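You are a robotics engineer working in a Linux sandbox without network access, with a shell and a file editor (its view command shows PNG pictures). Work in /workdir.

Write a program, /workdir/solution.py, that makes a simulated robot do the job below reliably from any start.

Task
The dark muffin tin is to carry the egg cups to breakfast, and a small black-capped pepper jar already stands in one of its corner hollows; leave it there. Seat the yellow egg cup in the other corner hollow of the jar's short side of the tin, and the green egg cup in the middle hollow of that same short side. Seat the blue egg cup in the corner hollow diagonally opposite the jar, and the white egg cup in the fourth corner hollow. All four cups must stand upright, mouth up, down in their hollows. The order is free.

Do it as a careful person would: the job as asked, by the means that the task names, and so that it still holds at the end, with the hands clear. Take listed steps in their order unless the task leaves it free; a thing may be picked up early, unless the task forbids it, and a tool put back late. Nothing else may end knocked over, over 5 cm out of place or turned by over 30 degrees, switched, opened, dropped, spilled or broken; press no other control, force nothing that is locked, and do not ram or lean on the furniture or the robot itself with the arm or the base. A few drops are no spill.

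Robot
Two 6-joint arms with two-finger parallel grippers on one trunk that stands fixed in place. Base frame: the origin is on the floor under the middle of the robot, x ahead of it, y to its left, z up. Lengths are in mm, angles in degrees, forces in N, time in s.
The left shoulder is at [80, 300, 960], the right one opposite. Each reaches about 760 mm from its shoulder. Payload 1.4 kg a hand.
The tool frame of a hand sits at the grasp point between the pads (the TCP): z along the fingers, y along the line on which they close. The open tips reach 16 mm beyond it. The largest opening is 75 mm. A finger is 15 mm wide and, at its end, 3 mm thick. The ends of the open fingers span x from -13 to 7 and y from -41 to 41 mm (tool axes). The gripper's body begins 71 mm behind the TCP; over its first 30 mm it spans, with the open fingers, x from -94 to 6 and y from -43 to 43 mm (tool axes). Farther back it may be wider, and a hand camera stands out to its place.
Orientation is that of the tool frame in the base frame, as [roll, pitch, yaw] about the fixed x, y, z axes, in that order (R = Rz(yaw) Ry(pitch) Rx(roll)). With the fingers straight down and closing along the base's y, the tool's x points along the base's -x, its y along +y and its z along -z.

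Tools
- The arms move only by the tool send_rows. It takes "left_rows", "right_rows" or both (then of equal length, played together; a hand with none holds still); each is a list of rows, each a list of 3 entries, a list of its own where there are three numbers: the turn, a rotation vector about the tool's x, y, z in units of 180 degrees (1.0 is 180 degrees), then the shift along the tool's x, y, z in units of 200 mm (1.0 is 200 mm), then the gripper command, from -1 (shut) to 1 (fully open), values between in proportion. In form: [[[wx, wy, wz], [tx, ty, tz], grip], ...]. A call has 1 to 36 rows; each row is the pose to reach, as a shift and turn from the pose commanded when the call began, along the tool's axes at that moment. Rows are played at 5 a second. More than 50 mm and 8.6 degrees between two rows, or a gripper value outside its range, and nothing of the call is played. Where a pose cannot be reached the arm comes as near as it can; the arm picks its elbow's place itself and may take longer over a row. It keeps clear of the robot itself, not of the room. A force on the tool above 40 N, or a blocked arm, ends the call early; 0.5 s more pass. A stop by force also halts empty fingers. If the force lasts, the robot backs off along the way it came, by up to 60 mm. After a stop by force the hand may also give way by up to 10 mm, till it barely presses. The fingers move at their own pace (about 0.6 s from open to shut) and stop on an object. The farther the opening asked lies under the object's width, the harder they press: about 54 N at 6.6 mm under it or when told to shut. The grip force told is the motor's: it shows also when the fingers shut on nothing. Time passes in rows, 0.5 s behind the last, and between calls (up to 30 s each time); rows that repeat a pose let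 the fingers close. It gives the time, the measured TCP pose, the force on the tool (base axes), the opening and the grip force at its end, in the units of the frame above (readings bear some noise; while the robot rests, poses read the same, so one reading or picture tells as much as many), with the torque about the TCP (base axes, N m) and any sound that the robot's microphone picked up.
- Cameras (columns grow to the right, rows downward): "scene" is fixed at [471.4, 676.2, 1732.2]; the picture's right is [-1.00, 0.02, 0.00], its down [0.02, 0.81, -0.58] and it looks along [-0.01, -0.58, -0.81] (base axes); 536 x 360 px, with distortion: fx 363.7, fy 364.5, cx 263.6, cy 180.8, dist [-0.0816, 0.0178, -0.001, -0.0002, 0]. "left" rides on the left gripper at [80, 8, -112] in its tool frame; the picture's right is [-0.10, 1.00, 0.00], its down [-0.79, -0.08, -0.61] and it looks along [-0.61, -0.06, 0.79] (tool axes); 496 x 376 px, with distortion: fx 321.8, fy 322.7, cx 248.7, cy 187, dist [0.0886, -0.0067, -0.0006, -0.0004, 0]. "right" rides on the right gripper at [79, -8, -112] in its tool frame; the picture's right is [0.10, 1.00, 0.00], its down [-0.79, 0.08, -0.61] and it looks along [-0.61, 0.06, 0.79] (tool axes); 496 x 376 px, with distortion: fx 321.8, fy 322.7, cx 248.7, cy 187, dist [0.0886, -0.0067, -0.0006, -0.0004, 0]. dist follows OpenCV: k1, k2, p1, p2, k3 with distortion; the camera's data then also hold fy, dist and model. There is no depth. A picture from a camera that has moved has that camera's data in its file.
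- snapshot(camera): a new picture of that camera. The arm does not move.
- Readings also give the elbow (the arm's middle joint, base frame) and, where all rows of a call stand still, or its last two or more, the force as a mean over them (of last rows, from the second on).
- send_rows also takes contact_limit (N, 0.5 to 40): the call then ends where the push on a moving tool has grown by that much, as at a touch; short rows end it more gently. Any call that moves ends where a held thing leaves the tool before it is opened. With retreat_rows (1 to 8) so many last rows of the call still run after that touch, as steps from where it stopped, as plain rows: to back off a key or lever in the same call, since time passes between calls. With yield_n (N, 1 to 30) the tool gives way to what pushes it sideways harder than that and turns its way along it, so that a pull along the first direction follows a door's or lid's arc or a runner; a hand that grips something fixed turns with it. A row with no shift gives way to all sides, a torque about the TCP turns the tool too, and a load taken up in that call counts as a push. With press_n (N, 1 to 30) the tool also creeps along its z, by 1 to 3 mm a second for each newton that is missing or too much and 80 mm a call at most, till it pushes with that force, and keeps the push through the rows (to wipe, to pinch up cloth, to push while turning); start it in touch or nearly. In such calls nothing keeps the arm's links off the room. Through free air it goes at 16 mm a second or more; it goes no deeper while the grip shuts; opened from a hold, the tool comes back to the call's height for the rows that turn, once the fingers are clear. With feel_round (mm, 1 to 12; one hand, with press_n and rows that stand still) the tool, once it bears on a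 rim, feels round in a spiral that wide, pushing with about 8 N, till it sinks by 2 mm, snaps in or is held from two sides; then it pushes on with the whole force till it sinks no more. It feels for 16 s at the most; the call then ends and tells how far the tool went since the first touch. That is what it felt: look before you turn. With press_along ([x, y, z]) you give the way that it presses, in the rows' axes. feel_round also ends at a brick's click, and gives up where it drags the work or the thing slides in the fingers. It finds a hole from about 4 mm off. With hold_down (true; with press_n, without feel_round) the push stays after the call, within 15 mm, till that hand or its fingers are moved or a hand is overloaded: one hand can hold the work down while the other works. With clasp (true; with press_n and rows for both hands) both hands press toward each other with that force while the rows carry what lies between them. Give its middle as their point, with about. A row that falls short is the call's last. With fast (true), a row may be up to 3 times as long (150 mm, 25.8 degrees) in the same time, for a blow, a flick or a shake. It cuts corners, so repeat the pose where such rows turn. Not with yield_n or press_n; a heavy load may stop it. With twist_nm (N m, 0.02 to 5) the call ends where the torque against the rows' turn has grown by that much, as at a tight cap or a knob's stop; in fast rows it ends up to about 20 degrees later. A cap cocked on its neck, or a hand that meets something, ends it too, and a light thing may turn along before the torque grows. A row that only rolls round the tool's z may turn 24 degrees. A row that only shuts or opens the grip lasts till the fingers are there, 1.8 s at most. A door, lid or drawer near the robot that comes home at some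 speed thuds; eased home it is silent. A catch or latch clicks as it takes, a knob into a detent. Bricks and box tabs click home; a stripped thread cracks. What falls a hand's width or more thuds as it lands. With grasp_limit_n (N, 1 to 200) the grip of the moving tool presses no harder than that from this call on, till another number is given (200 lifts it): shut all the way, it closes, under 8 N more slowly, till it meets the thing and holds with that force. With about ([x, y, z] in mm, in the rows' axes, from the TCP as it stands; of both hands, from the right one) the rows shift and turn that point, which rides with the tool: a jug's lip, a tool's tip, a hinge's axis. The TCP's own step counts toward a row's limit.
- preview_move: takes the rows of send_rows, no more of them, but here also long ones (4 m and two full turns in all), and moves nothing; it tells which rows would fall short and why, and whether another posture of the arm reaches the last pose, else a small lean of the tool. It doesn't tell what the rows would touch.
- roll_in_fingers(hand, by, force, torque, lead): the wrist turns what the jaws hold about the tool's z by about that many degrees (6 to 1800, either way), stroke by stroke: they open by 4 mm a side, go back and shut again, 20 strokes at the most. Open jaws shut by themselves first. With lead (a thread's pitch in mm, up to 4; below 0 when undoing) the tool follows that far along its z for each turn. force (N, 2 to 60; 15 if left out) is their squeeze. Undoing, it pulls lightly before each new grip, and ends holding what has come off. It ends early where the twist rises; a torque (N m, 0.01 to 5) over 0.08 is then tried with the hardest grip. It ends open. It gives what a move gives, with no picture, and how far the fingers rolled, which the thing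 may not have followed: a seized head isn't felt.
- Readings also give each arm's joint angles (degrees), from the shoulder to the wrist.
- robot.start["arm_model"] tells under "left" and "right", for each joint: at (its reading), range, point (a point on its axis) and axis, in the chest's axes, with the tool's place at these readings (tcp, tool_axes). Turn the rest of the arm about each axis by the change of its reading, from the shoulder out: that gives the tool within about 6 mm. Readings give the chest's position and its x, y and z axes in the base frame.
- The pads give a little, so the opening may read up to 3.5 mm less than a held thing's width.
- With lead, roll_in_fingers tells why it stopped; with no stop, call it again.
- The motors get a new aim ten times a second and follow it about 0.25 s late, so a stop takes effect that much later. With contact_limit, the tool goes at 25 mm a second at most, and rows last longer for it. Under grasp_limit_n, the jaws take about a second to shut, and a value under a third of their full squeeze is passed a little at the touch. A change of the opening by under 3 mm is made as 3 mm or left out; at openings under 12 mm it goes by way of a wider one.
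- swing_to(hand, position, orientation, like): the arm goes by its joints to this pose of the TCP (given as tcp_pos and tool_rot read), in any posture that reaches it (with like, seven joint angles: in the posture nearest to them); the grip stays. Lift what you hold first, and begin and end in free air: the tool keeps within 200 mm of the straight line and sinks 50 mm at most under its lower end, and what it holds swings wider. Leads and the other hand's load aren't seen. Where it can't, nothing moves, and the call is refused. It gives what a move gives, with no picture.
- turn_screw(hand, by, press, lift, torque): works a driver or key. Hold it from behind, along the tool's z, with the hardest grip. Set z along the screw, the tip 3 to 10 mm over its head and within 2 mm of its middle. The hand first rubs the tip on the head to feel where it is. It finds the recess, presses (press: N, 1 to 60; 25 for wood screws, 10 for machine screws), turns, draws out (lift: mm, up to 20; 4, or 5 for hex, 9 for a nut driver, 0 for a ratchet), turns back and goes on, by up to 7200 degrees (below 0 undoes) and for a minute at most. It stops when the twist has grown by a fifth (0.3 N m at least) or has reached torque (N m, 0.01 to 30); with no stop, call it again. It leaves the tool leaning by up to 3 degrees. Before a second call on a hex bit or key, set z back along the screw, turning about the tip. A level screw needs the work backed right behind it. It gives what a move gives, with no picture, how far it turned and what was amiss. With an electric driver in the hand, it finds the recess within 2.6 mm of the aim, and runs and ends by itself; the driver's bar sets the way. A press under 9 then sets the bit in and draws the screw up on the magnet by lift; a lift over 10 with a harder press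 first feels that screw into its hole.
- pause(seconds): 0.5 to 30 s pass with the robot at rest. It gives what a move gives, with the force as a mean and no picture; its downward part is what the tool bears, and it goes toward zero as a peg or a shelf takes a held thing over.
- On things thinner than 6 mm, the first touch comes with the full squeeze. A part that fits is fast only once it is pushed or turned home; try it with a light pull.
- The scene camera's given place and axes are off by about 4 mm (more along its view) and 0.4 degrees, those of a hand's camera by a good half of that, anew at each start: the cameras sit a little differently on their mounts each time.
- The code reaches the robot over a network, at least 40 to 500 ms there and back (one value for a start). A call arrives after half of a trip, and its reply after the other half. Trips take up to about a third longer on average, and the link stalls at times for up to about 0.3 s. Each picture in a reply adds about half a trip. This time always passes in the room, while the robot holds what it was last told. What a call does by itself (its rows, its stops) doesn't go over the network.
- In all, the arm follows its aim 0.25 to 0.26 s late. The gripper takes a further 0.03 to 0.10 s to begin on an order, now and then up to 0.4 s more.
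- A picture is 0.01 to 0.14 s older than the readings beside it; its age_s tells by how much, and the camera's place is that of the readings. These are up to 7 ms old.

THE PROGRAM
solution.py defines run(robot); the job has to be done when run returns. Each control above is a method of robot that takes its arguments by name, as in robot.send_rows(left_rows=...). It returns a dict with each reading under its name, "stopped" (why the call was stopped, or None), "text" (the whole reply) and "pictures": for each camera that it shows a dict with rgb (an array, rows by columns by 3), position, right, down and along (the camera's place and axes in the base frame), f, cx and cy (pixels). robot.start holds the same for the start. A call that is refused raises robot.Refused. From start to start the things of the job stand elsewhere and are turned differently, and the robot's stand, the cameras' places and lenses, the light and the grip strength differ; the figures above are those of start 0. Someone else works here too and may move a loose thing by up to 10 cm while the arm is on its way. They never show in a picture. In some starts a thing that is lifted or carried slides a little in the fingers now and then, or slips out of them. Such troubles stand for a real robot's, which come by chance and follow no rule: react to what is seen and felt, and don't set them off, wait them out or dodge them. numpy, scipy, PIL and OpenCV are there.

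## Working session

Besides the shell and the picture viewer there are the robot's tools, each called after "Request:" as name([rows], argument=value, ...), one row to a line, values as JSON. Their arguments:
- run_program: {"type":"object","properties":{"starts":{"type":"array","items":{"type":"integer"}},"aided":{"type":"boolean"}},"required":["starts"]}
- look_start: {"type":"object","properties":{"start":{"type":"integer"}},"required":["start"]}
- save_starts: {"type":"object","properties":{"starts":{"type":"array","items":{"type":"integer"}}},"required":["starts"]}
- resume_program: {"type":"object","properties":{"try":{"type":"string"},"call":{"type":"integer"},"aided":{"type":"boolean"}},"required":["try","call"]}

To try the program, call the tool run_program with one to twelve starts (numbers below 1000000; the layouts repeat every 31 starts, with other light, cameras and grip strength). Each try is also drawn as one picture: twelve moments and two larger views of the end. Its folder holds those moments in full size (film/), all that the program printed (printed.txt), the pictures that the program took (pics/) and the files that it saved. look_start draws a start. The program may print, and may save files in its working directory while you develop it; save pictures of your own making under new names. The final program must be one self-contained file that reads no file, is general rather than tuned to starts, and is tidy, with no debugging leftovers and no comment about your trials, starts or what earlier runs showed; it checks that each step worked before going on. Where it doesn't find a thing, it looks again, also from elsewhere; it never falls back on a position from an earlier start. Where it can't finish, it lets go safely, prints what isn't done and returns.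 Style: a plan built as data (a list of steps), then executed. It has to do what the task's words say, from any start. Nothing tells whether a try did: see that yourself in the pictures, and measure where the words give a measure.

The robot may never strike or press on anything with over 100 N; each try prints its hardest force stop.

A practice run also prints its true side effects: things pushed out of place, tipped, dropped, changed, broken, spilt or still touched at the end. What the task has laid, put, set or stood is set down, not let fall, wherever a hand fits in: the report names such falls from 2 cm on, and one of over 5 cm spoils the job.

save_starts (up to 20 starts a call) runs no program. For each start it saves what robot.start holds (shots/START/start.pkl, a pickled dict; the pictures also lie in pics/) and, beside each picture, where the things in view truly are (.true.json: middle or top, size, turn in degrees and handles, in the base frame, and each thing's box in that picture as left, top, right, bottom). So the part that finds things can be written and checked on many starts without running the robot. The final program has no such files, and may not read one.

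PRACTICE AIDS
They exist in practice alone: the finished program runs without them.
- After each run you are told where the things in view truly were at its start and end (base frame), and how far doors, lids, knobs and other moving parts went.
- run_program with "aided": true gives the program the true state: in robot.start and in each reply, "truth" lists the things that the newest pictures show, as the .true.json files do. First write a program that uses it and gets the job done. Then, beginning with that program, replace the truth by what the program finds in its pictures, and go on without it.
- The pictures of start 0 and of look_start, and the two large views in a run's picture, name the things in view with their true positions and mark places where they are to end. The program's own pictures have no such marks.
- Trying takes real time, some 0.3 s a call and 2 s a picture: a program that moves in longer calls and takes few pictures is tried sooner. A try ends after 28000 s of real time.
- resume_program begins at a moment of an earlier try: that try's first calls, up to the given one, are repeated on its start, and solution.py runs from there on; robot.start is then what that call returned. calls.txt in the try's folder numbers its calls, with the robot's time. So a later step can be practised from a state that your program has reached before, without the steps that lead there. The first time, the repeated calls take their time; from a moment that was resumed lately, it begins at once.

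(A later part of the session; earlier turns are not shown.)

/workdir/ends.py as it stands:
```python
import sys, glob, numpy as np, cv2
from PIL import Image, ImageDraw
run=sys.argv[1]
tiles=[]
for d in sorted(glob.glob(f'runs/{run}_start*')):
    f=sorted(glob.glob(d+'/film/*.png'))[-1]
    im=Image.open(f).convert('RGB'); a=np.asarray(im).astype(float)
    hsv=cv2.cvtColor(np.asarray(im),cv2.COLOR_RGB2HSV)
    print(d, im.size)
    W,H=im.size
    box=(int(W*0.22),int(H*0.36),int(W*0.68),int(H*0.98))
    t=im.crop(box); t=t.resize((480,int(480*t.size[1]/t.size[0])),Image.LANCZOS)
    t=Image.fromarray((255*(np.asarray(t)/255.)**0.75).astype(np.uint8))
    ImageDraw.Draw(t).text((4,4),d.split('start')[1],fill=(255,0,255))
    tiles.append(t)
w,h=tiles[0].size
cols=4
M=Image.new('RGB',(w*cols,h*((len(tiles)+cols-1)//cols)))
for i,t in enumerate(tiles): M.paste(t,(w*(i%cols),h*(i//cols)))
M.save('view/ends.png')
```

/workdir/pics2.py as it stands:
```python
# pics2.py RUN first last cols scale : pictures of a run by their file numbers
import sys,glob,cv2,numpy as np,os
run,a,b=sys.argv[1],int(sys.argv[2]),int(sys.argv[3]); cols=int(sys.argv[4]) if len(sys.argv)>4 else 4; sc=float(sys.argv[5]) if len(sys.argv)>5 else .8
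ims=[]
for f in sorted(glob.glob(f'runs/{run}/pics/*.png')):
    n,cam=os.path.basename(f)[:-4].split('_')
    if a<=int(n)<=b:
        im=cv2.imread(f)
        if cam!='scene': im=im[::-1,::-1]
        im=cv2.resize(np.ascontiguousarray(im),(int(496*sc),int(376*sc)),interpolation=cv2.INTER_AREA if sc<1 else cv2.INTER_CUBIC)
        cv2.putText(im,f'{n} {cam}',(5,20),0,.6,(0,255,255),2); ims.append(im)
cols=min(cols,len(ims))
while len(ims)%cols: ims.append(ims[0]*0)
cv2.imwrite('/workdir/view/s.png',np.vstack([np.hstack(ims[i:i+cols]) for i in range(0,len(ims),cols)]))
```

Request:
run_program(starts=[344,345,346,347,348,349,350,351,352,353,354,355])

```text
start 344: the program ran to its end; ended at 166 s after 100 calls; force stops 0; side effects: none; picture: runs/023_start344/film.png
truly, at the start (base frame, mm): egg cup middle [499.0, -295.0, 917.0], turned -43.0 degrees; muffin tin top [643.0, -190.0, 899.0], turned -90.0 degrees; egg cup middle [632.0, 177.0, 917.0], turned -120.0 degrees; muffin tin top [560.0, 50.0, 899.0], turned -90.0 degrees; egg cup middle [486.0, 155.0, 917.0], turned 16.0 degrees; muffin tin top [477.0, 50.0, 899.0], turned -90.0 degrees; egg cup middle [672.0, -299.0, 917.0], turned -5.0 degrees; muffin tin top [477.0, -190.0, 899.0], turned -90.0 degrees; probe thermometer middle [502.0, -631.0, 904.0], turned -160.0 degrees; top utensil drawer middle [595.0, -455.0, 796.0], slid to 0.0 (shut 0.0, open 410.0); muffin tin middle [560.0, -70.0, 911.0], turned -90.0 degrees; top cutlery drawer middle [595.0, 125.0, 796.0], slid to 0.0 (shut 0.0, open 410.0); sink plug middle [550.0, 550.0, 713.0], turned -90.0 degrees; kettle switch middle [703.0, -388.0, 933.0], turned to 0.0 degrees (shut 0.0, open 14.0); pepper jar middle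 [643.0, 50.0, 941.0], turned -90.0 degrees; middle utensil drawer middle [570.0, -455.0, 588.0], slid to 0.0 (shut 0.0, open 410.0)
truly, at the end (base frame, mm): egg cup middle [645.0, -190.0, 921.0], turned -33.0 degrees; muffin tin top [643.0, -190.0, 899.0], turned -90.0 degrees; egg cup middle [558.0, 50.0, 921.0], turned -135.0 degrees; muffin tin top [560.0, 50.0, 899.0], turned -90.0 degrees; egg cup middle [475.0, 50.0, 921.0], turned 6.0 degrees; muffin tin top [477.0, 50.0, 899.0], turned -90.0 degrees; egg cup middle [475.0, -190.0, 921.0], turned 12.0 degrees; muffin tin top [477.0, -190.0, 899.0], turned -90.0 degrees; thermometer button middle [466.0, -532.0, 917.0], slid to -0.0 (shut 0.0, open 5.0); probe thermometer middle [502.0, -631.0, 904.0], turned -160.0 degrees; cooker front left knob middle [380.0, -820.0, 857.0], turned to 180.0 degrees (shut 180.0, open 0.0)
truly, parts that move: top utensil drawer slides from 0 (shut) to 410 (open) mm: 0 at the start, 0 to 0 on the way, 0 at the end; top cutlery drawer slides from 0 (shut) to 410 (open) mm: 0 at the start, 0 to 0 on the way, 0 at the end; kettle switch turns from 0 (shut) to 14 (open) degrees: 0 at the start, 0 to 0 on the way, 0 at the end; middle utensil drawer slides from 0 (shut) to 410 (open) mm: 0 at the start, 0 to 0 on the way, 0 at the end; cooker front left knob turns from 180 (shut) to 0 (open) degrees: 180 at the start, 180 to 180 on the way, 180 at the end; compost bucket handle turns from 0 (shut) to 170 (open) degrees: -0 at the start, -0 to -0 on the way, -0 at the end; middle cutlery drawer slides from 0 (shut) to 410 (open) mm: 0 at the start, 0 to 0 on the way, 0 at the end; kettle lid turns from 0 (shut) to 82 (open) degrees: -0 at the start, -0 to -0 on the way, -0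 at the end
All four cups are seated.

start 345: the program ran to its end; ended at 191 s after 107 calls; force stops 0; side effects: none; picture: runs/023_start345/film.png
truly, at the start (base frame, mm): egg cup middle [497.0, -308.0, 917.0], turned -19.0 degrees; muffin tin top [643.0, -190.0, 899.0], turned -90.0 degrees; egg cup middle [592.0, 154.0, 917.0], turned 48.0 degrees; muffin tin top [560.0, 50.0, 899.0], turned -90.0 degrees; egg cup middle [452.0, 165.0, 917.0], turned -45.0 degrees; muffin tin top [477.0, 50.0, 899.0], turned -90.0 degrees; egg cup middle [624.0, -290.0, 917.0], turned -36.0 degrees; muffin tin top [477.0, -190.0, 899.0], turned -90.0 degrees; top utensil drawer middle [595.0, -455.0, 796.0], slid to 0.0 (shut 0.0, open 410.0); muffin tin middle [560.0, -70.0, 911.0], turned -90.0 degrees; top cutlery drawer middle [595.0, 125.0, 796.0], slid to 0.0 (shut 0.0, open 410.0); kettle switch middle [703.0, -388.0, 933.0], turned to 0.0 degrees (shut 0.0, open 14.0); pepper jar middle [643.0, 50.0, 941.0], turned -90.0 degrees; middle utensil drawer middle [570.0, -455.0, 588.0], slid to 0.0 (shut 0.0, open 410.0); middle cutlery drawer middle [570.0, 125.0, 588.0], slid to 0.0 (shut 0.0, open 410.0)
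truly, at the end (base frame, mm): egg cup middle [645.0, -189.0, 921.0], turned -8.0 degrees; muffin tin top [643.0, -190.0, 899.0], turned -90.0 degrees; egg cup middle [558.0, 50.0, 921.0], turned 36.0 degrees; muffin tin top [560.0, 50.0, 899.0], turned -90.0 degrees; egg cup middle [475.0, 50.0, 921.0], turned -55.0 degrees; muffin tin top [477.0, 50.0, 899.0], turned -90.0 degrees; egg cup middle [475.0, -191.0, 921.0], turned -17.0 degrees; muffin tin top [476.0, -190.0, 899.0], turned -90.0 degrees; thermometer button middle [466.0, -532.0, 917.0], slid to -0.0 (shut 0.0, open 5.0); probe thermometer middle [502.0, -631.0, 904.0], turned -160.0 degrees; cooker front left knob middle [380.0, -820.0, 857.0], turned to 180.0 degrees (shut 180.0, open 0.0)
truly, parts that move: top utensil drawer slides from 0 (shut) to 410 (open) mm: 0 at the start, 0 to 0 on the way, 0 at the end; top cutlery drawer slides from 0 (shut) to 410 (open) mm: 0 at the start, 0 to 0 on the way, 0 at the end; kettle switch turns from 0 (shut) to 14 (open) degrees: 0 at the start, 0 to 0 on the way, 0 at the end; middle utensil drawer slides from 0 (shut) to 410 (open) mm: 0 at the start, 0 to 0 on the way, 0 at the end; middle cutlery drawer slides from 0 (shut) to 410 (open) mm: 0 at the start, 0 to 0 on the way, 0 at the end; thermometer button slides from 0 (shut) to 5 (open) mm: -0 at the start, -0 to -0 on the way, -0 at the end; kettle lid turns from 0 (shut) to 82 (open) degrees: -0 at the start, -0 to -0 on the way, -0 at the end; cooker front left knob turns from 180 (shut) to 0 (open) degrees: 180 at the start, 180 to 180 on the way, 180 at the end
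seat the blue cup: the blue cup is out of sight
All four cups are seated.

start 346: the program ran to its end; ended at 184 s after 106 calls; force stops 0; side effects: none; picture: runs/023_start346/film.png
truly, at the start (base frame, mm): egg cup middle [553.0, -301.0, 917.0], turned -16.0 degrees; muffin tin top [643.0, -190.0, 899.0], turned -90.0 degrees; egg cup middle [627.0, 176.0, 917.0], turned -98.0 degrees; muffin tin top [560.0, 50.0, 899.0], turned -90.0 degrees; egg cup middle [510.0, 166.0, 917.0], turned -174.0 degrees; muffin tin top [477.0, 50.0, 899.0], turned -90.0 degrees; egg cup middle [638.0, -292.0, 917.0], turned -81.0 degrees; muffin tin top [477.0, -190.0, 899.0], turned -90.0 degrees; probe thermometer middle [502.0, -631.0, 904.0], turned -160.0 degrees; top utensil drawer middle [595.0, -455.0, 796.0], slid to 0.0 (shut 0.0, open 410.0); muffin tin middle [560.0, -70.0, 911.0], turned -90.0 degrees; top cutlery drawer middle [595.0, 125.0, 796.0], slid to 0.0 (shut 0.0, open 410.0); kettle switch middle [703.0, -388.0, 933.0], turned to 0.0 degrees (shut 0.0, open 14.0); pepper jar middle [643.0, 50.0, 941.0], turned -90.0 degrees; middle utensil drawer middle [570.0, -455.0, 588.0], slid to 0.0 (shut 0.0, open 410.0); middle cutlery drawer middle [570.0, 125.0, 588.0], slid to 0.0 (shut 0.0, open 410.0)
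truly, at the end (base frame, mm): egg cup middle [650.0, -189.0, 921.0], turned -5.0 degrees; muffin tin top [648.0, -189.0, 899.0], turned -89.0 degrees; egg cup middle [558.0, 50.0, 921.0], turned -107.0 degrees; muffin tin top [560.0, 49.0, 899.0], turned -89.0 degrees; egg cup middle [477.0, 47.0, 921.0], turned 172.0 degrees; muffin tin top [476.0, 48.0, 899.0], turned -89.0 degrees; egg cup middle [483.0, -191.0, 921.0], turned -66.0 degrees; muffin tin top [481.0, -192.0, 899.0], turned -89.0 degrees; thermometer button middle [466.0, -532.0, 917.0], slid to -0.0 (shut 0.0, open 5.0); probe thermometer middle [502.0, -631.0, 904.0], turned -160.0 degrees; cooker front left knob middle [380.0, -820.0, 857.0], turned to 180.0 degrees (shut 180.0, open 0.0)
truly, parts that move: top utensil drawer slides from 0 (shut) to 410 (open) mm: 0 at the start, 0 to 0 on the way, 0 at the end; top cutlery drawer slides from 0 (shut) to 410 (open) mm: 0 at the start, 0 to 0 on the way, 0 at the end; kettle switch turns from 0 (shut) to 14 (open) degrees: 0 at the start, 0 to 0 on the way, 0 at the end; middle utensil drawer slides from 0 (shut) to 410 (open) mm: 0 at the start, 0 to 0 on the way, 0 at the end; middle cutlery drawer slides from 0 (shut) to 410 (open) mm: 0 at the start, 0 to 0 on the way, 0 at the end; cooker front left knob turns from 180 (shut) to 0 (open) degrees: 180 at the start, 180 to 180 on the way, 180 at the end; compost bucket handle turns from 0 (shut) to 170 (open) degrees: -0 at the start, -0 to -0 on the way, -0 at the end; kettle lid turns from 0 (shut) to 82 (open) degrees: -0 at the start, -0 to -0 on the way, -0 at the end
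All four cups are seated.

start 347: the program ran to its end; ended at 257 s after 133 calls; force stops 0; side effects: none; picture: runs/023_start347/film.png
truly, at the start (base frame, mm): egg cup middle [541.0, -277.0, 917.0], turned 15.0 degrees; muffin tin top [643.0, -140.0, 899.0], turned -90.0 degrees; egg cup middle [637.0, 213.0, 917.0], turned -42.0 degrees; muffin tin top [560.0, 100.0, 899.0], turned -90.0 degrees; egg cup middle [538.0, 236.0, 917.0], turned 124.0 degrees; muffin tin top [477.0, 100.0, 899.0], turned -90.0 degrees; egg cup middle [663.0, -257.0, 917.0], turned -120.0 degrees; muffin tin top [477.0, -140.0, 899.0], turned -90.0 degrees; probe thermometer middle [502.0, -581.0, 904.0], turned -160.0 degrees; top utensil drawer middle [595.0, -405.0, 796.0], slid to 0.0 (shut 0.0, open 410.0); top cutlery drawer middle [595.0, 175.0, 796.0], slid to 0.0 (shut 0.0, open 410.0); muffin tin middle [560.0, -20.0, 911.0], turned -90.0 degrees; pepper jar middle [643.0, 100.0, 941.0], turned -90.0 degrees; kettle switch middle [703.0, -338.0, 933.0], turned to 0.0 degrees (shut 0.0, open 14.0); middle utensil drawer middle [570.0, -405.0, 588.0], slid to 0.0 (shut 0.0, open 410.0); middle cutlery drawer middle [570.0, 175.0, 588.0], slid to 0.0 (shut 0.0, open 410.0)
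truly, at the end (base frame, mm): egg cup middle [645.0, -139.0, 921.0], turned 14.0 degrees; muffin tin top [643.0, -140.0, 899.0], turned -90.0 degrees; egg cup middle [559.0, 100.0, 921.0], turned -52.0 degrees; muffin tin top [560.0, 100.0, 899.0], turned -90.0 degrees; egg cup middle [475.0, 100.0, 921.0], turned 101.0 degrees; muffin tin top [477.0, 100.0, 899.0], turned -90.0 degrees; egg cup middle [475.0, -141.0, 921.0], turned -102.0 degrees; muffin tin top [476.0, -140.0, 899.0], turned -90.0 degrees; thermometer button middle [466.0, -482.0, 917.0], slid to -0.0 (shut 0.0, open 5.0); probe thermometer middle [502.0, -581.0, 904.0], turned -160.0 degrees; cooker front left knob middle [380.0, -770.0, 857.0], turned to 180.0 degrees (shut 180.0, open 0.0)
truly, parts that move: top utensil drawer slides from 0 (shut) to 410 (open) mm: 0 at the start, 0 to 0 on the way, 0 at the end; top cutlery drawer slides from 0 (shut) to 410 (open) mm: 0 at the start, 0 to 0 on the way, 0 at the end; kettle switch turns from 0 (shut) to 14 (open) degrees: 0 at the start, 0 to 0 on the way, 0 at the end; middle utensil drawer slides from 0 (shut) to 410 (open) mm: 0 at the start, 0 to 0 on the way, 0 at the end; middle cutlery drawer slides from 0 (shut) to 410 (open) mm: 0 at the start, 0 to 0 on the way, 0 at the end; thermometer button slides from 0 (shut) to 5 (open) mm: -0 at the start, -0 to -0 on the way, -0 at the end; cooker front left knob turns from 180 (shut) to 0 (open) degrees: 180 at the start, 180 to 180 on the way, 180 at the end; compost bucket handle turns from 0 (shut) to 170 (open) degrees: -0 at the start, -0 to -0 on the way, -0 at the end
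seat the yellow cup: the yellow cup is not as it was
seat the yellow cup: the yellow cup has slid in the fingers
seat the white cup: the right arm stopped in row 5 (right hand): the held thing left the tool; the commanded pose is now the measured one
seat the white cup: the right arm stopped in row 5 (right hand): the held thing left the tool; the commanded pose is now the measured one
All four cups are seated.

start 348: the program ran to its end; ended at 180 s after 100 calls; force stops 0; side effects: none; picture: runs/023_start348/film.png
truly, at the start (base frame, mm): egg cup middle [441.0, -241.0, 917.0], turned -116.0 degrees; muffin tin top [643.0, -140.0, 899.0], turned -90.0 degrees; egg cup middle [639.0, 224.0, 917.0], turned -3.0 degrees; muffin tin top [560.0, 100.0, 899.0], turned -90.0 degrees; egg cup middle [466.0, 197.0, 917.0], turned -152.0 degrees; muffin tin top [477.0, 100.0, 899.0], turned -90.0 degrees; egg cup middle [633.0, -263.0, 917.0], turned -140.0 degrees; muffin tin top [477.0, -140.0, 899.0], turned -90.0 degrees; probe thermometer middle [502.0, -581.0, 904.0], turned -160.0 degrees; top utensil drawer middle [595.0, -405.0, 796.0], slid to 0.0 (shut 0.0, open 410.0); top cutlery drawer middle [595.0, 175.0, 796.0], slid to 0.0 (shut 0.0, open 410.0); muffin tin middle [560.0, -20.0, 911.0], turned -90.0 degrees; pepper jar middle [643.0, 100.0, 941.0], turned -90.0 degrees; kettle switch middle [703.0, -338.0, 933.0], turned to 0.0 degrees (shut 0.0, open 14.0); middle utensil drawer middle [570.0, -405.0, 588.0], slid to 0.0 (shut 0.0, open 410.0); middle cutlery drawer middle [570.0, 175.0, 588.0], slid to 0.0 (shut 0.0, open 410.0)
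truly, at the end (base frame, mm): egg cup middle [645.0, -138.0, 921.0], turned -109.0 degrees; muffin tin top [643.0, -140.0, 899.0], turned -90.0 degrees; egg cup middle [559.0, 99.0, 921.0], turned -20.0 degrees; muffin tin top [560.0, 100.0, 899.0], turned -90.0 degrees; egg cup middle [476.0, 101.0, 921.0], turned -161.0 degrees; muffin tin top [477.0, 101.0, 899.0], turned -90.0 degrees; egg cup middle [476.0, -139.0, 921.0], turned -124.0 degrees; muffin tin top [476.0, -139.0, 899.0], turned -90.0 degrees; thermometer button middle [466.0, -482.0, 917.0], slid to -0.0 (shut 0.0, open 5.0); probe thermometer middle [502.0, -581.0, 904.0], turned -160.0 degrees; cooker front left knob middle [380.0, -770.0, 857.0], turned to 180.0 degrees (shut 180.0, open 0.0)
truly, parts that move: top utensil drawer slides from 0 (shut) to 410 (open) mm: 0 at the start, 0 to 0 on the way, 0 at the end; top cutlery drawer slides from 0 (shut) to 410 (open) mm: 0 at the start, 0 to 0 on the way, 0 at the end; kettle switch turns from 0 (shut) to 14 (open) degrees: 0 at the start, 0 to 0 on the way, 0 at the end; middle utensil drawer slides from 0 (shut) to 410 (open) mm: 0 at the start, 0 to 0 on the way, 0 at the end; middle cutlery drawer slides from 0 (shut) to 410 (open) mm: 0 at the start, 0 to 0 on the way, 0 at the end; cooker front left knob turns from 180 (shut) to 0 (open) degrees: 180 at the start, 180 to 180 on the way, 180 at the end; compost bucket handle turns from 0 (shut) to 170 (open) degrees: -0 at the start, -0 to -0 on the way, -0 at the end; kettle lid turns from 0 (shut) to 82 (open) degrees: -0 at the start, -0 to -0 on the way, -0 at the end
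All four cups are seated.

start 349: the program ran to its end; ended at 177 s after 103 calls; force stops 0; side effects: none; picture: runs/023_start349/film.png
truly, at the start (base frame, mm): egg cup middle [376.0, -239.0, 917.0], turned -167.0 degrees; muffin tin top [593.0, -140.0, 899.0], turned -90.0 degrees; egg cup middle [563.0, 216.0, 917.0], turned 143.0 degrees; muffin tin top [510.0, 100.0, 899.0], turned -90.0 degrees; egg cup middle [427.0, 198.0, 917.0], turned -96.0 degrees; muffin tin top [427.0, 100.0, 899.0], turned -90.0 degrees; egg cup middle [557.0, -240.0, 917.0], turned -120.0 degrees; muffin tin top [427.0, -140.0, 899.0], turned -90.0 degrees; thermometer button middle [416.0, -482.0, 917.0], slid to -0.0 (shut 0.0, open 5.0); probe thermometer middle [452.0, -581.0, 904.0], turned -160.0 degrees; top utensil drawer middle [545.0, -405.0, 796.0], slid to 0.0 (shut 0.0, open 410.0); top cutlery drawer middle [545.0, 175.0, 796.0], slid to 0.0 (shut 0.0, open 410.0); sink plug middle [500.0, 600.0, 713.0], turned -90.0 degrees; kettle switch middle [653.0, -338.0, 933.0], turned to 0.0 degrees (shut 0.0, open 14.0); middle utensil drawer middle [520.0, -405.0, 588.0], slid to 0.0 (shut 0.0, open 410.0); pepper jar middle [593.0, 100.0, 941.0], turned -90.0 degrees
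truly, at the end (base frame, mm): egg cup middle [594.0, -139.0, 921.0], turned -157.0 degrees; muffin tin top [593.0, -140.0, 899.0], turned -90.0 degrees; egg cup middle [509.0, 100.0, 921.0], turned 127.0 degrees; muffin tin top [510.0, 100.0, 899.0], turned -90.0 degrees; egg cup middle [425.0, 100.0, 921.0], turned -111.0 degrees; muffin tin top [426.0, 100.0, 899.0], turned -90.0 degrees; egg cup middle [426.0, -139.0, 921.0], turned -99.0 degrees; muffin tin top [426.0, -140.0, 899.0], turned -90.0 degrees; thermometer button middle [416.0, -482.0, 917.0], slid to -0.0 (shut 0.0, open 5.0); probe thermometer middle [452.0, -581.0, 904.0], turned -160.0 degrees; cooker front left knob middle [330.0, -770.0, 857.0], turned to 180.0 degrees (shut 180.0, open 0.0); top utensil drawer middle [545.0, -405.0, 796.0], slid to 0.0 (shut 0.0, open 410.0)
truly, parts that move: thermometer button slides from 0 (shut) to 5 (open) mm: -0 at the start, -0 to -0 on the way, -0 at the end; top utensil drawer slides from 0 (shut) to 410 (open) mm: 0 at the start, 0 to 0 on the way, 0 at the end; top cutlery drawer slides from 0 (shut) to 410 (open) mm: 0 at the start, 0 to 0 on the way, 0 at the end; kettle switch turns from 0 (shut) to 14 (open) degrees: 0 at the start, 0 to 0 on the way, 0 at the end; middle utensil drawer slides from 0 (shut) to 410 (open) mm: 0 at the start, 0 to 0 on the way, 0 at the end; compost bucket handle turns from 0 (shut) to 170 (open) degrees: -0 at the start, -0 to -0 on the way, -0 at the end; middle cutlery drawer slides from 0 (shut) to 410 (open) mm: 0 at the start, 0 to 0 on the way, 0 at the end; kettle lid turns from 0 (shut) to 82 (open) degrees: -0 at the start, -0 to -0 on the way, -0 at the end
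seat the white cup: the white cup is not as it was
All four cups are seated.

start 350: the program ran to its end; ended at 210 s after 106 calls; force stops 0; side effects: none; picture: runs/023_start350/film.png
truly, at the start (base frame, mm): egg cup middle [446.0, -241.0, 917.0], turned 85.0 degrees; muffin tin top [643.0, -140.0, 899.0], turned -90.0 degrees; egg cup middle [568.0, 218.0, 917.0], turned -62.0 degrees; muffin tin top [560.0, 100.0, 899.0], turned -90.0 degrees; egg cup middle [424.0, 199.0, 917.0], turned 90.0 degrees; muffin tin top [477.0, 100.0, 899.0], turned -90.0 degrees; egg cup middle [639.0, -263.0, 917.0], turned 165.0 degrees; muffin tin top [477.0, -140.0, 899.0], turned -90.0 degrees; probe thermometer middle [502.0, -581.0, 904.0], turned -160.0 degrees; top utensil drawer middle [595.0, -405.0, 796.0], slid to 0.0 (shut 0.0, open 410.0); top cutlery drawer middle [595.0, 175.0, 796.0], slid to 0.0 (shut 0.0, open 410.0); muffin tin middle [560.0, -20.0, 911.0], turned -90.0 degrees; pepper jar middle [643.0, 100.0, 941.0], turned -90.0 degrees; kettle switch middle [703.0, -338.0, 933.0], turned to 0.0 degrees (shut 0.0, open 14.0); middle utensil drawer middle [570.0, -405.0, 588.0], slid to 0.0 (shut 0.0, open 410.0); middle cutlery drawer middle [570.0, 175.0, 588.0], slid to 0.0 (shut 0.0, open 410.0)
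truly, at the end (base frame, mm): egg cup middle [645.0, -138.0, 921.0], turned 90.0 degrees; muffin tin top [643.0, -140.0, 899.0], turned -90.0 degrees; egg cup middle [558.0, 100.0, 921.0], turned -83.0 degrees; muffin tin top [560.0, 100.0, 899.0], turned -90.0 degrees; egg cup middle [476.0, 100.0, 921.0], turned 80.0 degrees; muffin tin top [477.0, 100.0, 899.0], turned -90.0 degrees; egg cup middle [475.0, -140.0, 921.0], turned -179.0 degrees; muffin tin top [476.0, -140.0, 899.0], turned -90.0 degrees; thermometer button middle [466.0, -482.0, 917.0], slid to -0.0 (shut 0.0, open 5.0); probe thermometer middle [502.0, -581.0, 904.0], turned -160.0 degrees; cooker front left knob middle [380.0, -770.0, 857.0], turned to 180.0 degrees (shut 180.0, open 0.0)
truly, parts that move: top utensil drawer slides from 0 (shut) to 410 (open) mm: 0 at the start, 0 to 0 on the way, 0 at the end; top cutlery drawer slides from 0 (shut) to 410 (open) mm: 0 at the start, 0 to 0 on the way, 0 at the end; kettle switch turns from 0 (shut) to 14 (open) degrees: 0 at the start, 0 to 0 on the way, 0 at the end; middle utensil drawer slides from 0 (shut) to 410 (open) mm: 0 at the start, 0 to 0 on the way, 0 at the end; middle cutlery drawer slides from 0 (shut) to 410 (open) mm: 0 at the start, 0 to 0 on the way, 0 at the end; cooker front left knob turns from 180 (shut) to 0 (open) degrees: 180 at the start, 180 to 180 on the way, 180 at the end; compost bucket handle turns from 0 (shut) to 170 (open) degrees: -0 at the start, -0 to -0 on the way, -0 at the end; thermometer button slides from 0 (shut) to 5 (open) mm: -0 at the start, -0 to -0 on the way, -0 at the end
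seat the green cup: the green cup is not as it was
All four cups are seated.

start 351: the program ran to its end; ended at 152 s after 100 calls; force stops 0; side effects: none; picture: runs/023_start351/film.png
truly, at the start (base frame, mm): egg cup middle [434.0, -244.0, 917.0], turned 1.0 degrees; muffin tin top [643.0, -140.0, 899.0], turned -90.0 degrees; egg cup middle [634.0, 211.0, 917.0], turned -149.0 degrees; muffin tin top [560.0, 100.0, 899.0], turned -90.0 degrees; egg cup middle [537.0, 240.0, 917.0], turned -22.0 degrees; muffin tin top [477.0, 100.0, 899.0], turned -90.0 degrees; egg cup middle [603.0, -238.0, 917.0], turned 147.0 degrees; muffin tin top [477.0, -140.0, 899.0], turned -90.0 degrees; probe thermometer middle [502.0, -581.0, 904.0], turned -160.0 degrees; top utensil drawer middle [595.0, -405.0, 796.0], slid to 0.0 (shut 0.0, open 410.0); top cutlery drawer middle [595.0, 175.0, 796.0], slid to 0.0 (shut 0.0, open 410.0); muffin tin middle [560.0, -20.0, 911.0], turned -90.0 degrees; pepper jar middle [643.0, 100.0, 941.0], turned -90.0 degrees; kettle switch middle [703.0, -338.0, 933.0], turned to 0.0 degrees (shut 0.0, open 14.0); middle utensil drawer middle [570.0, -405.0, 588.0], slid to 0.0 (shut 0.0, open 410.0); middle cutlery drawer middle [570.0, 175.0, 588.0], slid to 0.0 (shut 0.0, open 410.0)
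truly, at the end (base frame, mm): egg cup middle [645.0, -140.0, 921.0], turned 7.0 degrees; muffin tin top [643.0, -140.0, 899.0], turned -90.0 degrees; egg cup middle [560.0, 100.0, 921.0], turned -159.0 degrees; muffin tin top [560.0, 100.0, 899.0], turned -90.0 degrees; egg cup middle [476.0, 100.0, 921.0], turned -42.0 degrees; muffin tin top [477.0, 100.0, 899.0], turned -90.0 degrees; egg cup middle [476.0, -139.0, 921.0], turned 163.0 degrees; muffin tin top [477.0, -140.0, 899.0], turned -90.0 degrees; thermometer button middle [466.0, -482.0, 917.0], slid to -0.0 (shut 0.0, open 5.0); probe thermometer middle [502.0, -581.0, 904.0], turned -160.0 degrees; cooker front left knob middle [380.0, -770.0, 857.0], turned to 180.0 degrees (shut 180.0, open 0.0)
truly, parts that move: top utensil drawer slides from 0 (shut) to 410 (open) mm: 0 at the start, 0 to 0 on the way, 0 at the end; top cutlery drawer slides from 0 (shut) to 410 (open) mm: 0 at the start, 0 to 0 on the way, 0 at the end; kettle switch turns from 0 (shut) to 14 (open) degrees: 0 at the start, 0 to 0 on the way, 0 at the end; middle utensil drawer slides from 0 (shut) to 410 (open) mm: 0 at the start, 0 to 0 on the way, 0 at the end; middle cutlery drawer slides from 0 (shut) to 410 (open) mm: 0 at the start, 0 to 0 on the way, 0 at the end; thermometer button slides from 0 (shut) to 5 (open) mm: -0 at the start, -0 to -0 on the way, -0 at the end; cooker front left knob turns from 180 (shut) to 0 (open) degrees: 180 at the start, 180 to 180 on the way, 180 at the end; compost bucket handle turns from 0 (shut) to 170 (open) degrees: -0 at the start, -0 to -0 on the way, -0 at the end
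All four cups are seated.

start 352: the program ran to its end; ended at 168 s after 113 calls; force stops 0; side effects: none; picture: runs/023_start352/film.png
truly, at the start (base frame, mm): egg cup middle [403.0, -243.0, 917.0], turned 110.0 degrees; muffin tin top [593.0, -140.0, 899.0], turned -90.0 degrees; egg cup middle [505.0, 204.0, 917.0], turned -165.0 degrees; muffin tin top [510.0, 100.0, 899.0], turned -90.0 degrees; egg cup middle [421.0, 209.0, 917.0], turned -116.0 degrees; muffin tin top [427.0, 100.0, 899.0], turned -90.0 degrees; egg cup middle [609.0, -243.0, 917.0], turned -128.0 degrees; muffin tin top [427.0, -140.0, 899.0], turned -90.0 degrees; thermometer button middle [416.0, -482.0, 917.0], slid to -0.0 (shut 0.0, open 5.0); probe thermometer middle [452.0, -581.0, 904.0], turned -160.0 degrees; top utensil drawer middle [545.0, -405.0, 796.0], slid to 0.0 (shut 0.0, open 410.0); top cutlery drawer middle [545.0, 175.0, 796.0], slid to 0.0 (shut 0.0, open 410.0); kettle switch middle [653.0, -338.0, 933.0], turned to 0.0 degrees (shut 0.0, open 14.0); middle utensil drawer middle [520.0, -405.0, 588.0], slid to 0.0 (shut 0.0, open 410.0); pepper jar middle [593.0, 100.0, 941.0], turned -90.0 degrees; muffin tin middle [510.0, -20.0, 911.0], turned -90.0 degrees
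truly, at the end (base frame, mm): egg cup middle [594.0, -139.0, 921.0], turned 115.0 degrees; muffin tin top [593.0, -140.0, 899.0], turned -90.0 degrees; egg cup middle [508.0, 99.0, 921.0], turned -175.0 degrees; muffin tin top [510.0, 100.0, 899.0], turned -90.0 degrees; egg cup middle [426.0, 99.0, 921.0], turned -131.0 degrees; muffin tin top [426.0, 100.0, 899.0], turned -90.0 degrees; egg cup middle [426.0, -141.0, 921.0], turned -99.0 degrees; muffin tin top [427.0, -140.0, 899.0], turned -90.0 degrees; thermometer button middle [416.0, -482.0, 917.0], slid to -0.0 (shut 0.0, open 5.0); probe thermometer middle [452.0, -581.0, 904.0], turned -160.0 degrees; cooker front left knob middle [330.0, -770.0, 857.0], turned to 180.0 degrees (shut 180.0, open 0.0); cooker back left knob middle [330.0, -874.0, 857.0], turned to 180.0 degrees (shut 180.0, open 0.0); top utensil drawer middle [545.0, -405.0, 796.0], slid to 0.0 (shut 0.0, open 410.0)
truly, parts that move: thermometer button slides from 0 (shut) to 5 (open) mm: -0 at the start, -0 to -0 on the way, -0 at the end; top utensil drawer slides from 0 (shut) to 410 (open) mm: 0 at the start, 0 to 0 on the way, 0 at the end; top cutlery drawer slides from 0 (shut) to 410 (open) mm: 0 at the start, 0 to 0 on the way, 0 at the end; kettle switch turns from 0 (shut) to 14 (open) degrees: 0 at the start, 0 to 0 on the way, 0 at the end; middle utensil drawer slides from 0 (shut) to 410 (open) mm: 0 at the start, 0 to 0 on the way, 0 at the end; cooker front left knob turns from 180 (shut) to 0 (open) degrees: 180 at the start, 180 to 180 on the way, 180 at the end; middle cutlery drawer slides from 0 (shut) to 410 (open) mm: 0 at the start, 0 to 0 on the way, 0 at the end; kettle lid turns from 0 (shut) to 82 (open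) degrees: -0 at the start, -0 to -0 on the way, -0 at the end
seat the blue cup: the right arm stopped in row 5 (right hand): the held thing left the tool; the commanded pose is now the measured one
All four cups are seated.

start 353: the program ran to its end; ended at 172 s after 106 calls; force stops 0; side effects: none; picture: runs/023_start353/film.png
truly, at the start (base frame, mm): egg cup middle [464.0, -293.0, 917.0], turned 20.0 degrees; muffin tin top [643.0, -190.0, 899.0], turned -90.0 degrees; egg cup middle [589.0, 150.0, 917.0], turned 91.0 degrees; muffin tin top [560.0, 50.0, 899.0], turned -90.0 degrees; egg cup middle [487.0, 159.0, 917.0], turned 52.0 degrees; muffin tin top [477.0, 50.0, 899.0], turned -90.0 degrees; egg cup middle [663.0, -293.0, 917.0], turned 89.0 degrees; muffin tin top [477.0, -190.0, 899.0], turned -90.0 degrees; probe thermometer middle [502.0, -631.0, 904.0], turned -160.0 degrees; top utensil drawer middle [595.0, -455.0, 796.0], slid to 0.0 (shut 0.0, open 410.0); muffin tin middle [560.0, -70.0, 911.0], turned -90.0 degrees; top cutlery drawer middle [595.0, 125.0, 796.0], slid to 0.0 (shut 0.0, open 410.0); kettle switch middle [703.0, -388.0, 933.0], turned to 0.0 degrees (shut 0.0, open 14.0); pepper jar middle [643.0, 50.0, 941.0], turned -90.0 degrees; middle utensil drawer middle [570.0, -455.0, 588.0], slid to 0.0 (shut 0.0, open 410.0); middle cutlery drawer middle [570.0, 125.0, 588.0], slid to 0.0 (shut 0.0, open 410.0)
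truly, at the end (base frame, mm): egg cup middle [645.0, -189.0, 921.0], turned 30.0 degrees; muffin tin top [643.0, -190.0, 899.0], turned -90.0 degrees; egg cup middle [558.0, 51.0, 921.0], turned 80.0 degrees; muffin tin top [560.0, 50.0, 899.0], turned -90.0 degrees; egg cup middle [476.0, 48.0, 921.0], turned 42.0 degrees; muffin tin top [477.0, 50.0, 899.0], turned -90.0 degrees; egg cup middle [479.0, -189.0, 921.0], turned 104.0 degrees; muffin tin top [477.0, -190.0, 899.0], turned -90.0 degrees; thermometer button middle [466.0, -532.0, 917.0], slid to -0.0 (shut 0.0, open 5.0); probe thermometer middle [502.0, -631.0, 904.0], turned -160.0 degrees; cooker front left knob middle [380.0, -820.0, 857.0], turned to 180.0 degrees (shut 180.0, open 0.0)
truly, parts that move: top utensil drawer slides from 0 (shut) to 410 (open) mm: 0 at the start, 0 to 0 on the way, 0 at the end; top cutlery drawer slides from 0 (shut) to 410 (open) mm: 0 at the start, 0 to 0 on the way, 0 at the end; kettle switch turns from 0 (shut) to 14 (open) degrees: 0 at the start, 0 to 0 on the way, 0 at the end; middle utensil drawer slides from 0 (shut) to 410 (open) mm: 0 at the start, 0 to 0 on the way, 0 at the end; middle cutlery drawer slides from 0 (shut) to 410 (open) mm: 0 at the start, 0 to 0 on the way, 0 at the end; cooker front left knob turns from 180 (shut) to 0 (open) degrees: 180 at the start, 180 to 180 on the way, 180 at the end; compost bucket handle turns from 0 (shut) to 170 (open) degrees: -0 at the start, -0 to -0 on the way, -0 at the end; thermometer button slides from 0 (shut) to 5 (open) mm: -0 at the start, -0 to -0 on the way, -0 at the end
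All four cups are seated.

start 354: the program ran to its end; ended at 159 s after 98 calls; force stops 0; side effects: none; picture: runs/023_start354/film.png
truly, at the start (base frame, mm): egg cup middle [509.0, -275.0, 917.0], turned 4.0 degrees; muffin tin top [643.0, -140.0, 899.0], turned -90.0 degrees; egg cup middle [612.0, 203.0, 917.0], turned 112.0 degrees; muffin tin top [560.0, 100.0, 899.0], turned -90.0 degrees; egg cup middle [539.0, 232.0, 917.0], turned 128.0 degrees; muffin tin top [477.0, 100.0, 899.0], turned -90.0 degrees; egg cup middle [616.0, -244.0, 917.0], turned 104.0 degrees; muffin tin top [477.0, -140.0, 899.0], turned -90.0 degrees; top utensil drawer middle [595.0, -405.0, 796.0], slid to 0.0 (shut 0.0, open 410.0); top cutlery drawer middle [595.0, 175.0, 796.0], slid to 0.0 (shut 0.0, open 410.0); muffin tin middle [560.0, -20.0, 911.0], turned -90.0 degrees; pepper jar middle [643.0, 100.0, 941.0], turned -90.0 degrees; kettle switch middle [703.0, -338.0, 933.0], turned to 0.0 degrees (shut 0.0, open 14.0); middle utensil drawer middle [570.0, -405.0, 588.0], slid to 0.0 (shut 0.0, open 410.0); middle cutlery drawer middle [570.0, 175.0, 588.0], slid to 0.0 (shut 0.0, open 410.0)
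truly, at the end (base frame, mm): egg cup middle [646.0, -139.0, 921.0], turned 15.0 degrees; muffin tin top [643.0, -140.0, 899.0], turned -90.0 degrees; egg cup middle [558.0, 100.0, 921.0], turned 102.0 degrees; muffin tin top [559.0, 100.0, 899.0], turned -90.0 degrees; egg cup middle [475.0, 99.0, 921.0], turned 113.0 degrees; muffin tin top [476.0, 100.0, 899.0], turned -90.0 degrees; egg cup middle [475.0, -141.0, 921.0], turned 120.0 degrees; muffin tin top [477.0, -140.0, 899.0], turned -90.0 degrees; thermometer button middle [466.0, -482.0, 917.0], slid to -0.0 (shut 0.0, open 5.0); probe thermometer middle [502.0, -581.0, 904.0], turned -160.0 degrees; cooker front left knob middle [380.0, -770.0, 857.0], turned to 180.0 degrees (shut 180.0, open 0.0)
truly, parts that move: top utensil drawer slides from 0 (shut) to 410 (open) mm: 0 at the start, 0 to 0 on the way, 0 at the end; top cutlery drawer slides from 0 (shut) to 410 (open) mm: 0 at the start, 0 to 0 on the way, 0 at the end; kettle switch turns from 0 (shut) to 14 (open) degrees: 0 at the start, 0 to 0 on the way, 0 at the end; middle utensil drawer slides from 0 (shut) to 410 (open) mm: 0 at the start, 0 to 0 on the way, 0 at the end; middle cutlery drawer slides from 0 (shut) to 410 (open) mm: 0 at the start, 0 to 0 on the way, 0 at the end; thermometer button slides from 0 (shut) to 5 (open) mm: -0 at the start, -0 to -0 on the way, -0 at the end; kettle lid turns from 0 (shut) to 82 (open) degrees: -0 at the start, -0 to -0 on the way, -0 at the end; cooker front left knob turns from 180 (shut) to 0 (open) degrees: 180 at the start, 180 to 180 on the way, 180 at the end
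All four cups are seated.

start 355: the program ran to its end; ended at 182 s after 101 calls; force stops 0; side effects: none; picture: runs/023_start355/film.png
truly, at the start (base frame, mm): egg cup middle [412.0, -186.0, 917.0], turned 17.0 degrees; muffin tin top [643.0, -90.0, 899.0], turned -90.0 degrees; egg cup middle [643.0, 273.0, 917.0], turned -154.0 degrees; muffin tin top [560.0, 150.0, 899.0], turned -90.0 degrees; egg cup middle [467.0, 249.0, 917.0], turned 91.0 degrees; muffin tin top [477.0, 150.0, 899.0], turned -90.0 degrees; egg cup middle [628.0, -215.0, 917.0], turned -98.0 degrees; muffin tin top [477.0, -90.0, 899.0], turned -90.0 degrees; probe thermometer middle [502.0, -531.0, 904.0], turned -160.0 degrees; top utensil drawer middle [595.0, -355.0, 796.0], slid to 0.0 (shut 0.0, open 410.0); top cutlery drawer middle [595.0, 225.0, 796.0], slid to 0.0 (shut 0.0, open 410.0); muffin tin middle [560.0, 30.0, 911.0], turned -90.0 degrees; pepper jar middle [643.0, 150.0, 941.0], turned -90.0 degrees; kettle switch middle [703.0, -288.0, 933.0], turned to 0.0 degrees (shut 0.0, open 14.0); middle utensil drawer middle [570.0, -355.0, 588.0], slid to 0.0 (shut 0.0, open 410.0); middle cutlery drawer middle [570.0, 225.0, 588.0], slid to 0.0 (shut 0.0, open 410.0)
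truly, at the end (base frame, mm): egg cup middle [645.0, -89.0, 921.0], turned 17.0 degrees; muffin tin top [643.0, -90.0, 899.0], turned -90.0 degrees; egg cup middle [560.0, 148.0, 921.0], turned -164.0 degrees; muffin tin top [560.0, 150.0, 899.0], turned -90.0 degrees; egg cup middle [475.0, 150.0, 921.0], turned 82.0 degrees; muffin tin top [477.0, 150.0, 899.0], turned -90.0 degrees; egg cup middle [475.0, -90.0, 921.0], turned -82.0 degrees; muffin tin top [477.0, -90.0, 899.0], turned -90.0 degrees; probe thermometer middle [502.0, -531.0, 904.0], turned -160.0 degrees; cooker front left knob middle [380.0, -720.0, 857.0], turned to 180.0 degrees (shut 180.0, open 0.0); cooker back left knob middle [380.0, -824.0, 857.0], turned to 180.0 degrees (shut 180.0, open 0.0)
truly, parts that move: top utensil drawer slides from 0 (shut) to 410 (open) mm: 0 at the start, 0 to 0 on the way, 0 at the end; top cutlery drawer slides from 0 (shut) to 410 (open) mm: 0 at the start, 0 to 0 on the way, 0 at the end; kettle switch turns from 0 (shut) to 14 (open) degrees: 0 at the start, 0 to 0 on the way, 0 at the end; middle utensil drawer slides from 0 (shut) to 410 (open) mm: 0 at the start, 0 to 0 on the way, 0 at the end; middle cutlery drawer slides from 0 (shut) to 410 (open) mm: 0 at the start, 0 to 0 on the way, 0 at the end; compost bucket handle turns from 0 (shut) to 170 (open) degrees: -0 at the start, -0 to -0 on the way, -0 at the end; kettle lid turns from 0 (shut) to 82 (open) degrees: -0 at the start, -0 to -0 on the way, -0 at the end; cooker front left knob turns from 180 (shut) to 0 (open) degrees: 180 at the start, 180 to 180 on the way, 180 at the end
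All four cups are seated.
```

```bash
cd /workdir && python ends.py 023 >/dev/null && python -c "
import cv2; im=cv2.imread('view/ends.png'); cv2.imwrite('view/ends.png', cv2.resize(im,None,fx=.85,fy=.85,interpolation=cv2.INTER_AREA))"; ls runs/023_start347/pics/*.png | xargs -n1 basename | sed 's/.png//' | tr '\n' ' '; python pics2.py 023_start347 9 125 8 0.42; cat runs/023_start347/printed.txt | head -20
```

```text
000_left 000_right 000_scene 004_scene 007_left 010_left 014_left 017_left 019_left 022_left 024_left 028_left 031_left 034_left 036_left 039_left 044_left 048_left 051_left 053_left 056_left 059_left 062_left 066_left 071_left 075_right 079_right 081_right 084_right 091_right 094_right 096_right 098_right 106_right 108_right 110_right 113_right 116_right 119_right 121_right 126_right 129_right 132_right 134_right 137_right 141_right 143_right 145_right 153_right 156_scene 159_right 164_left seat the yellow cup: the yellow cup is not as it was
seat the yellow cup: the yellow cup has slid in the fingers
seat the white cup: the right arm stopped in row 5 (right hand): the held thing left the tool; the commanded pose is now the measured one
seat the white cup: the right arm stopped in row 5 (right hand): the held thing left the tool; the commanded pose is now the measured one
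All four cups are seated.
```

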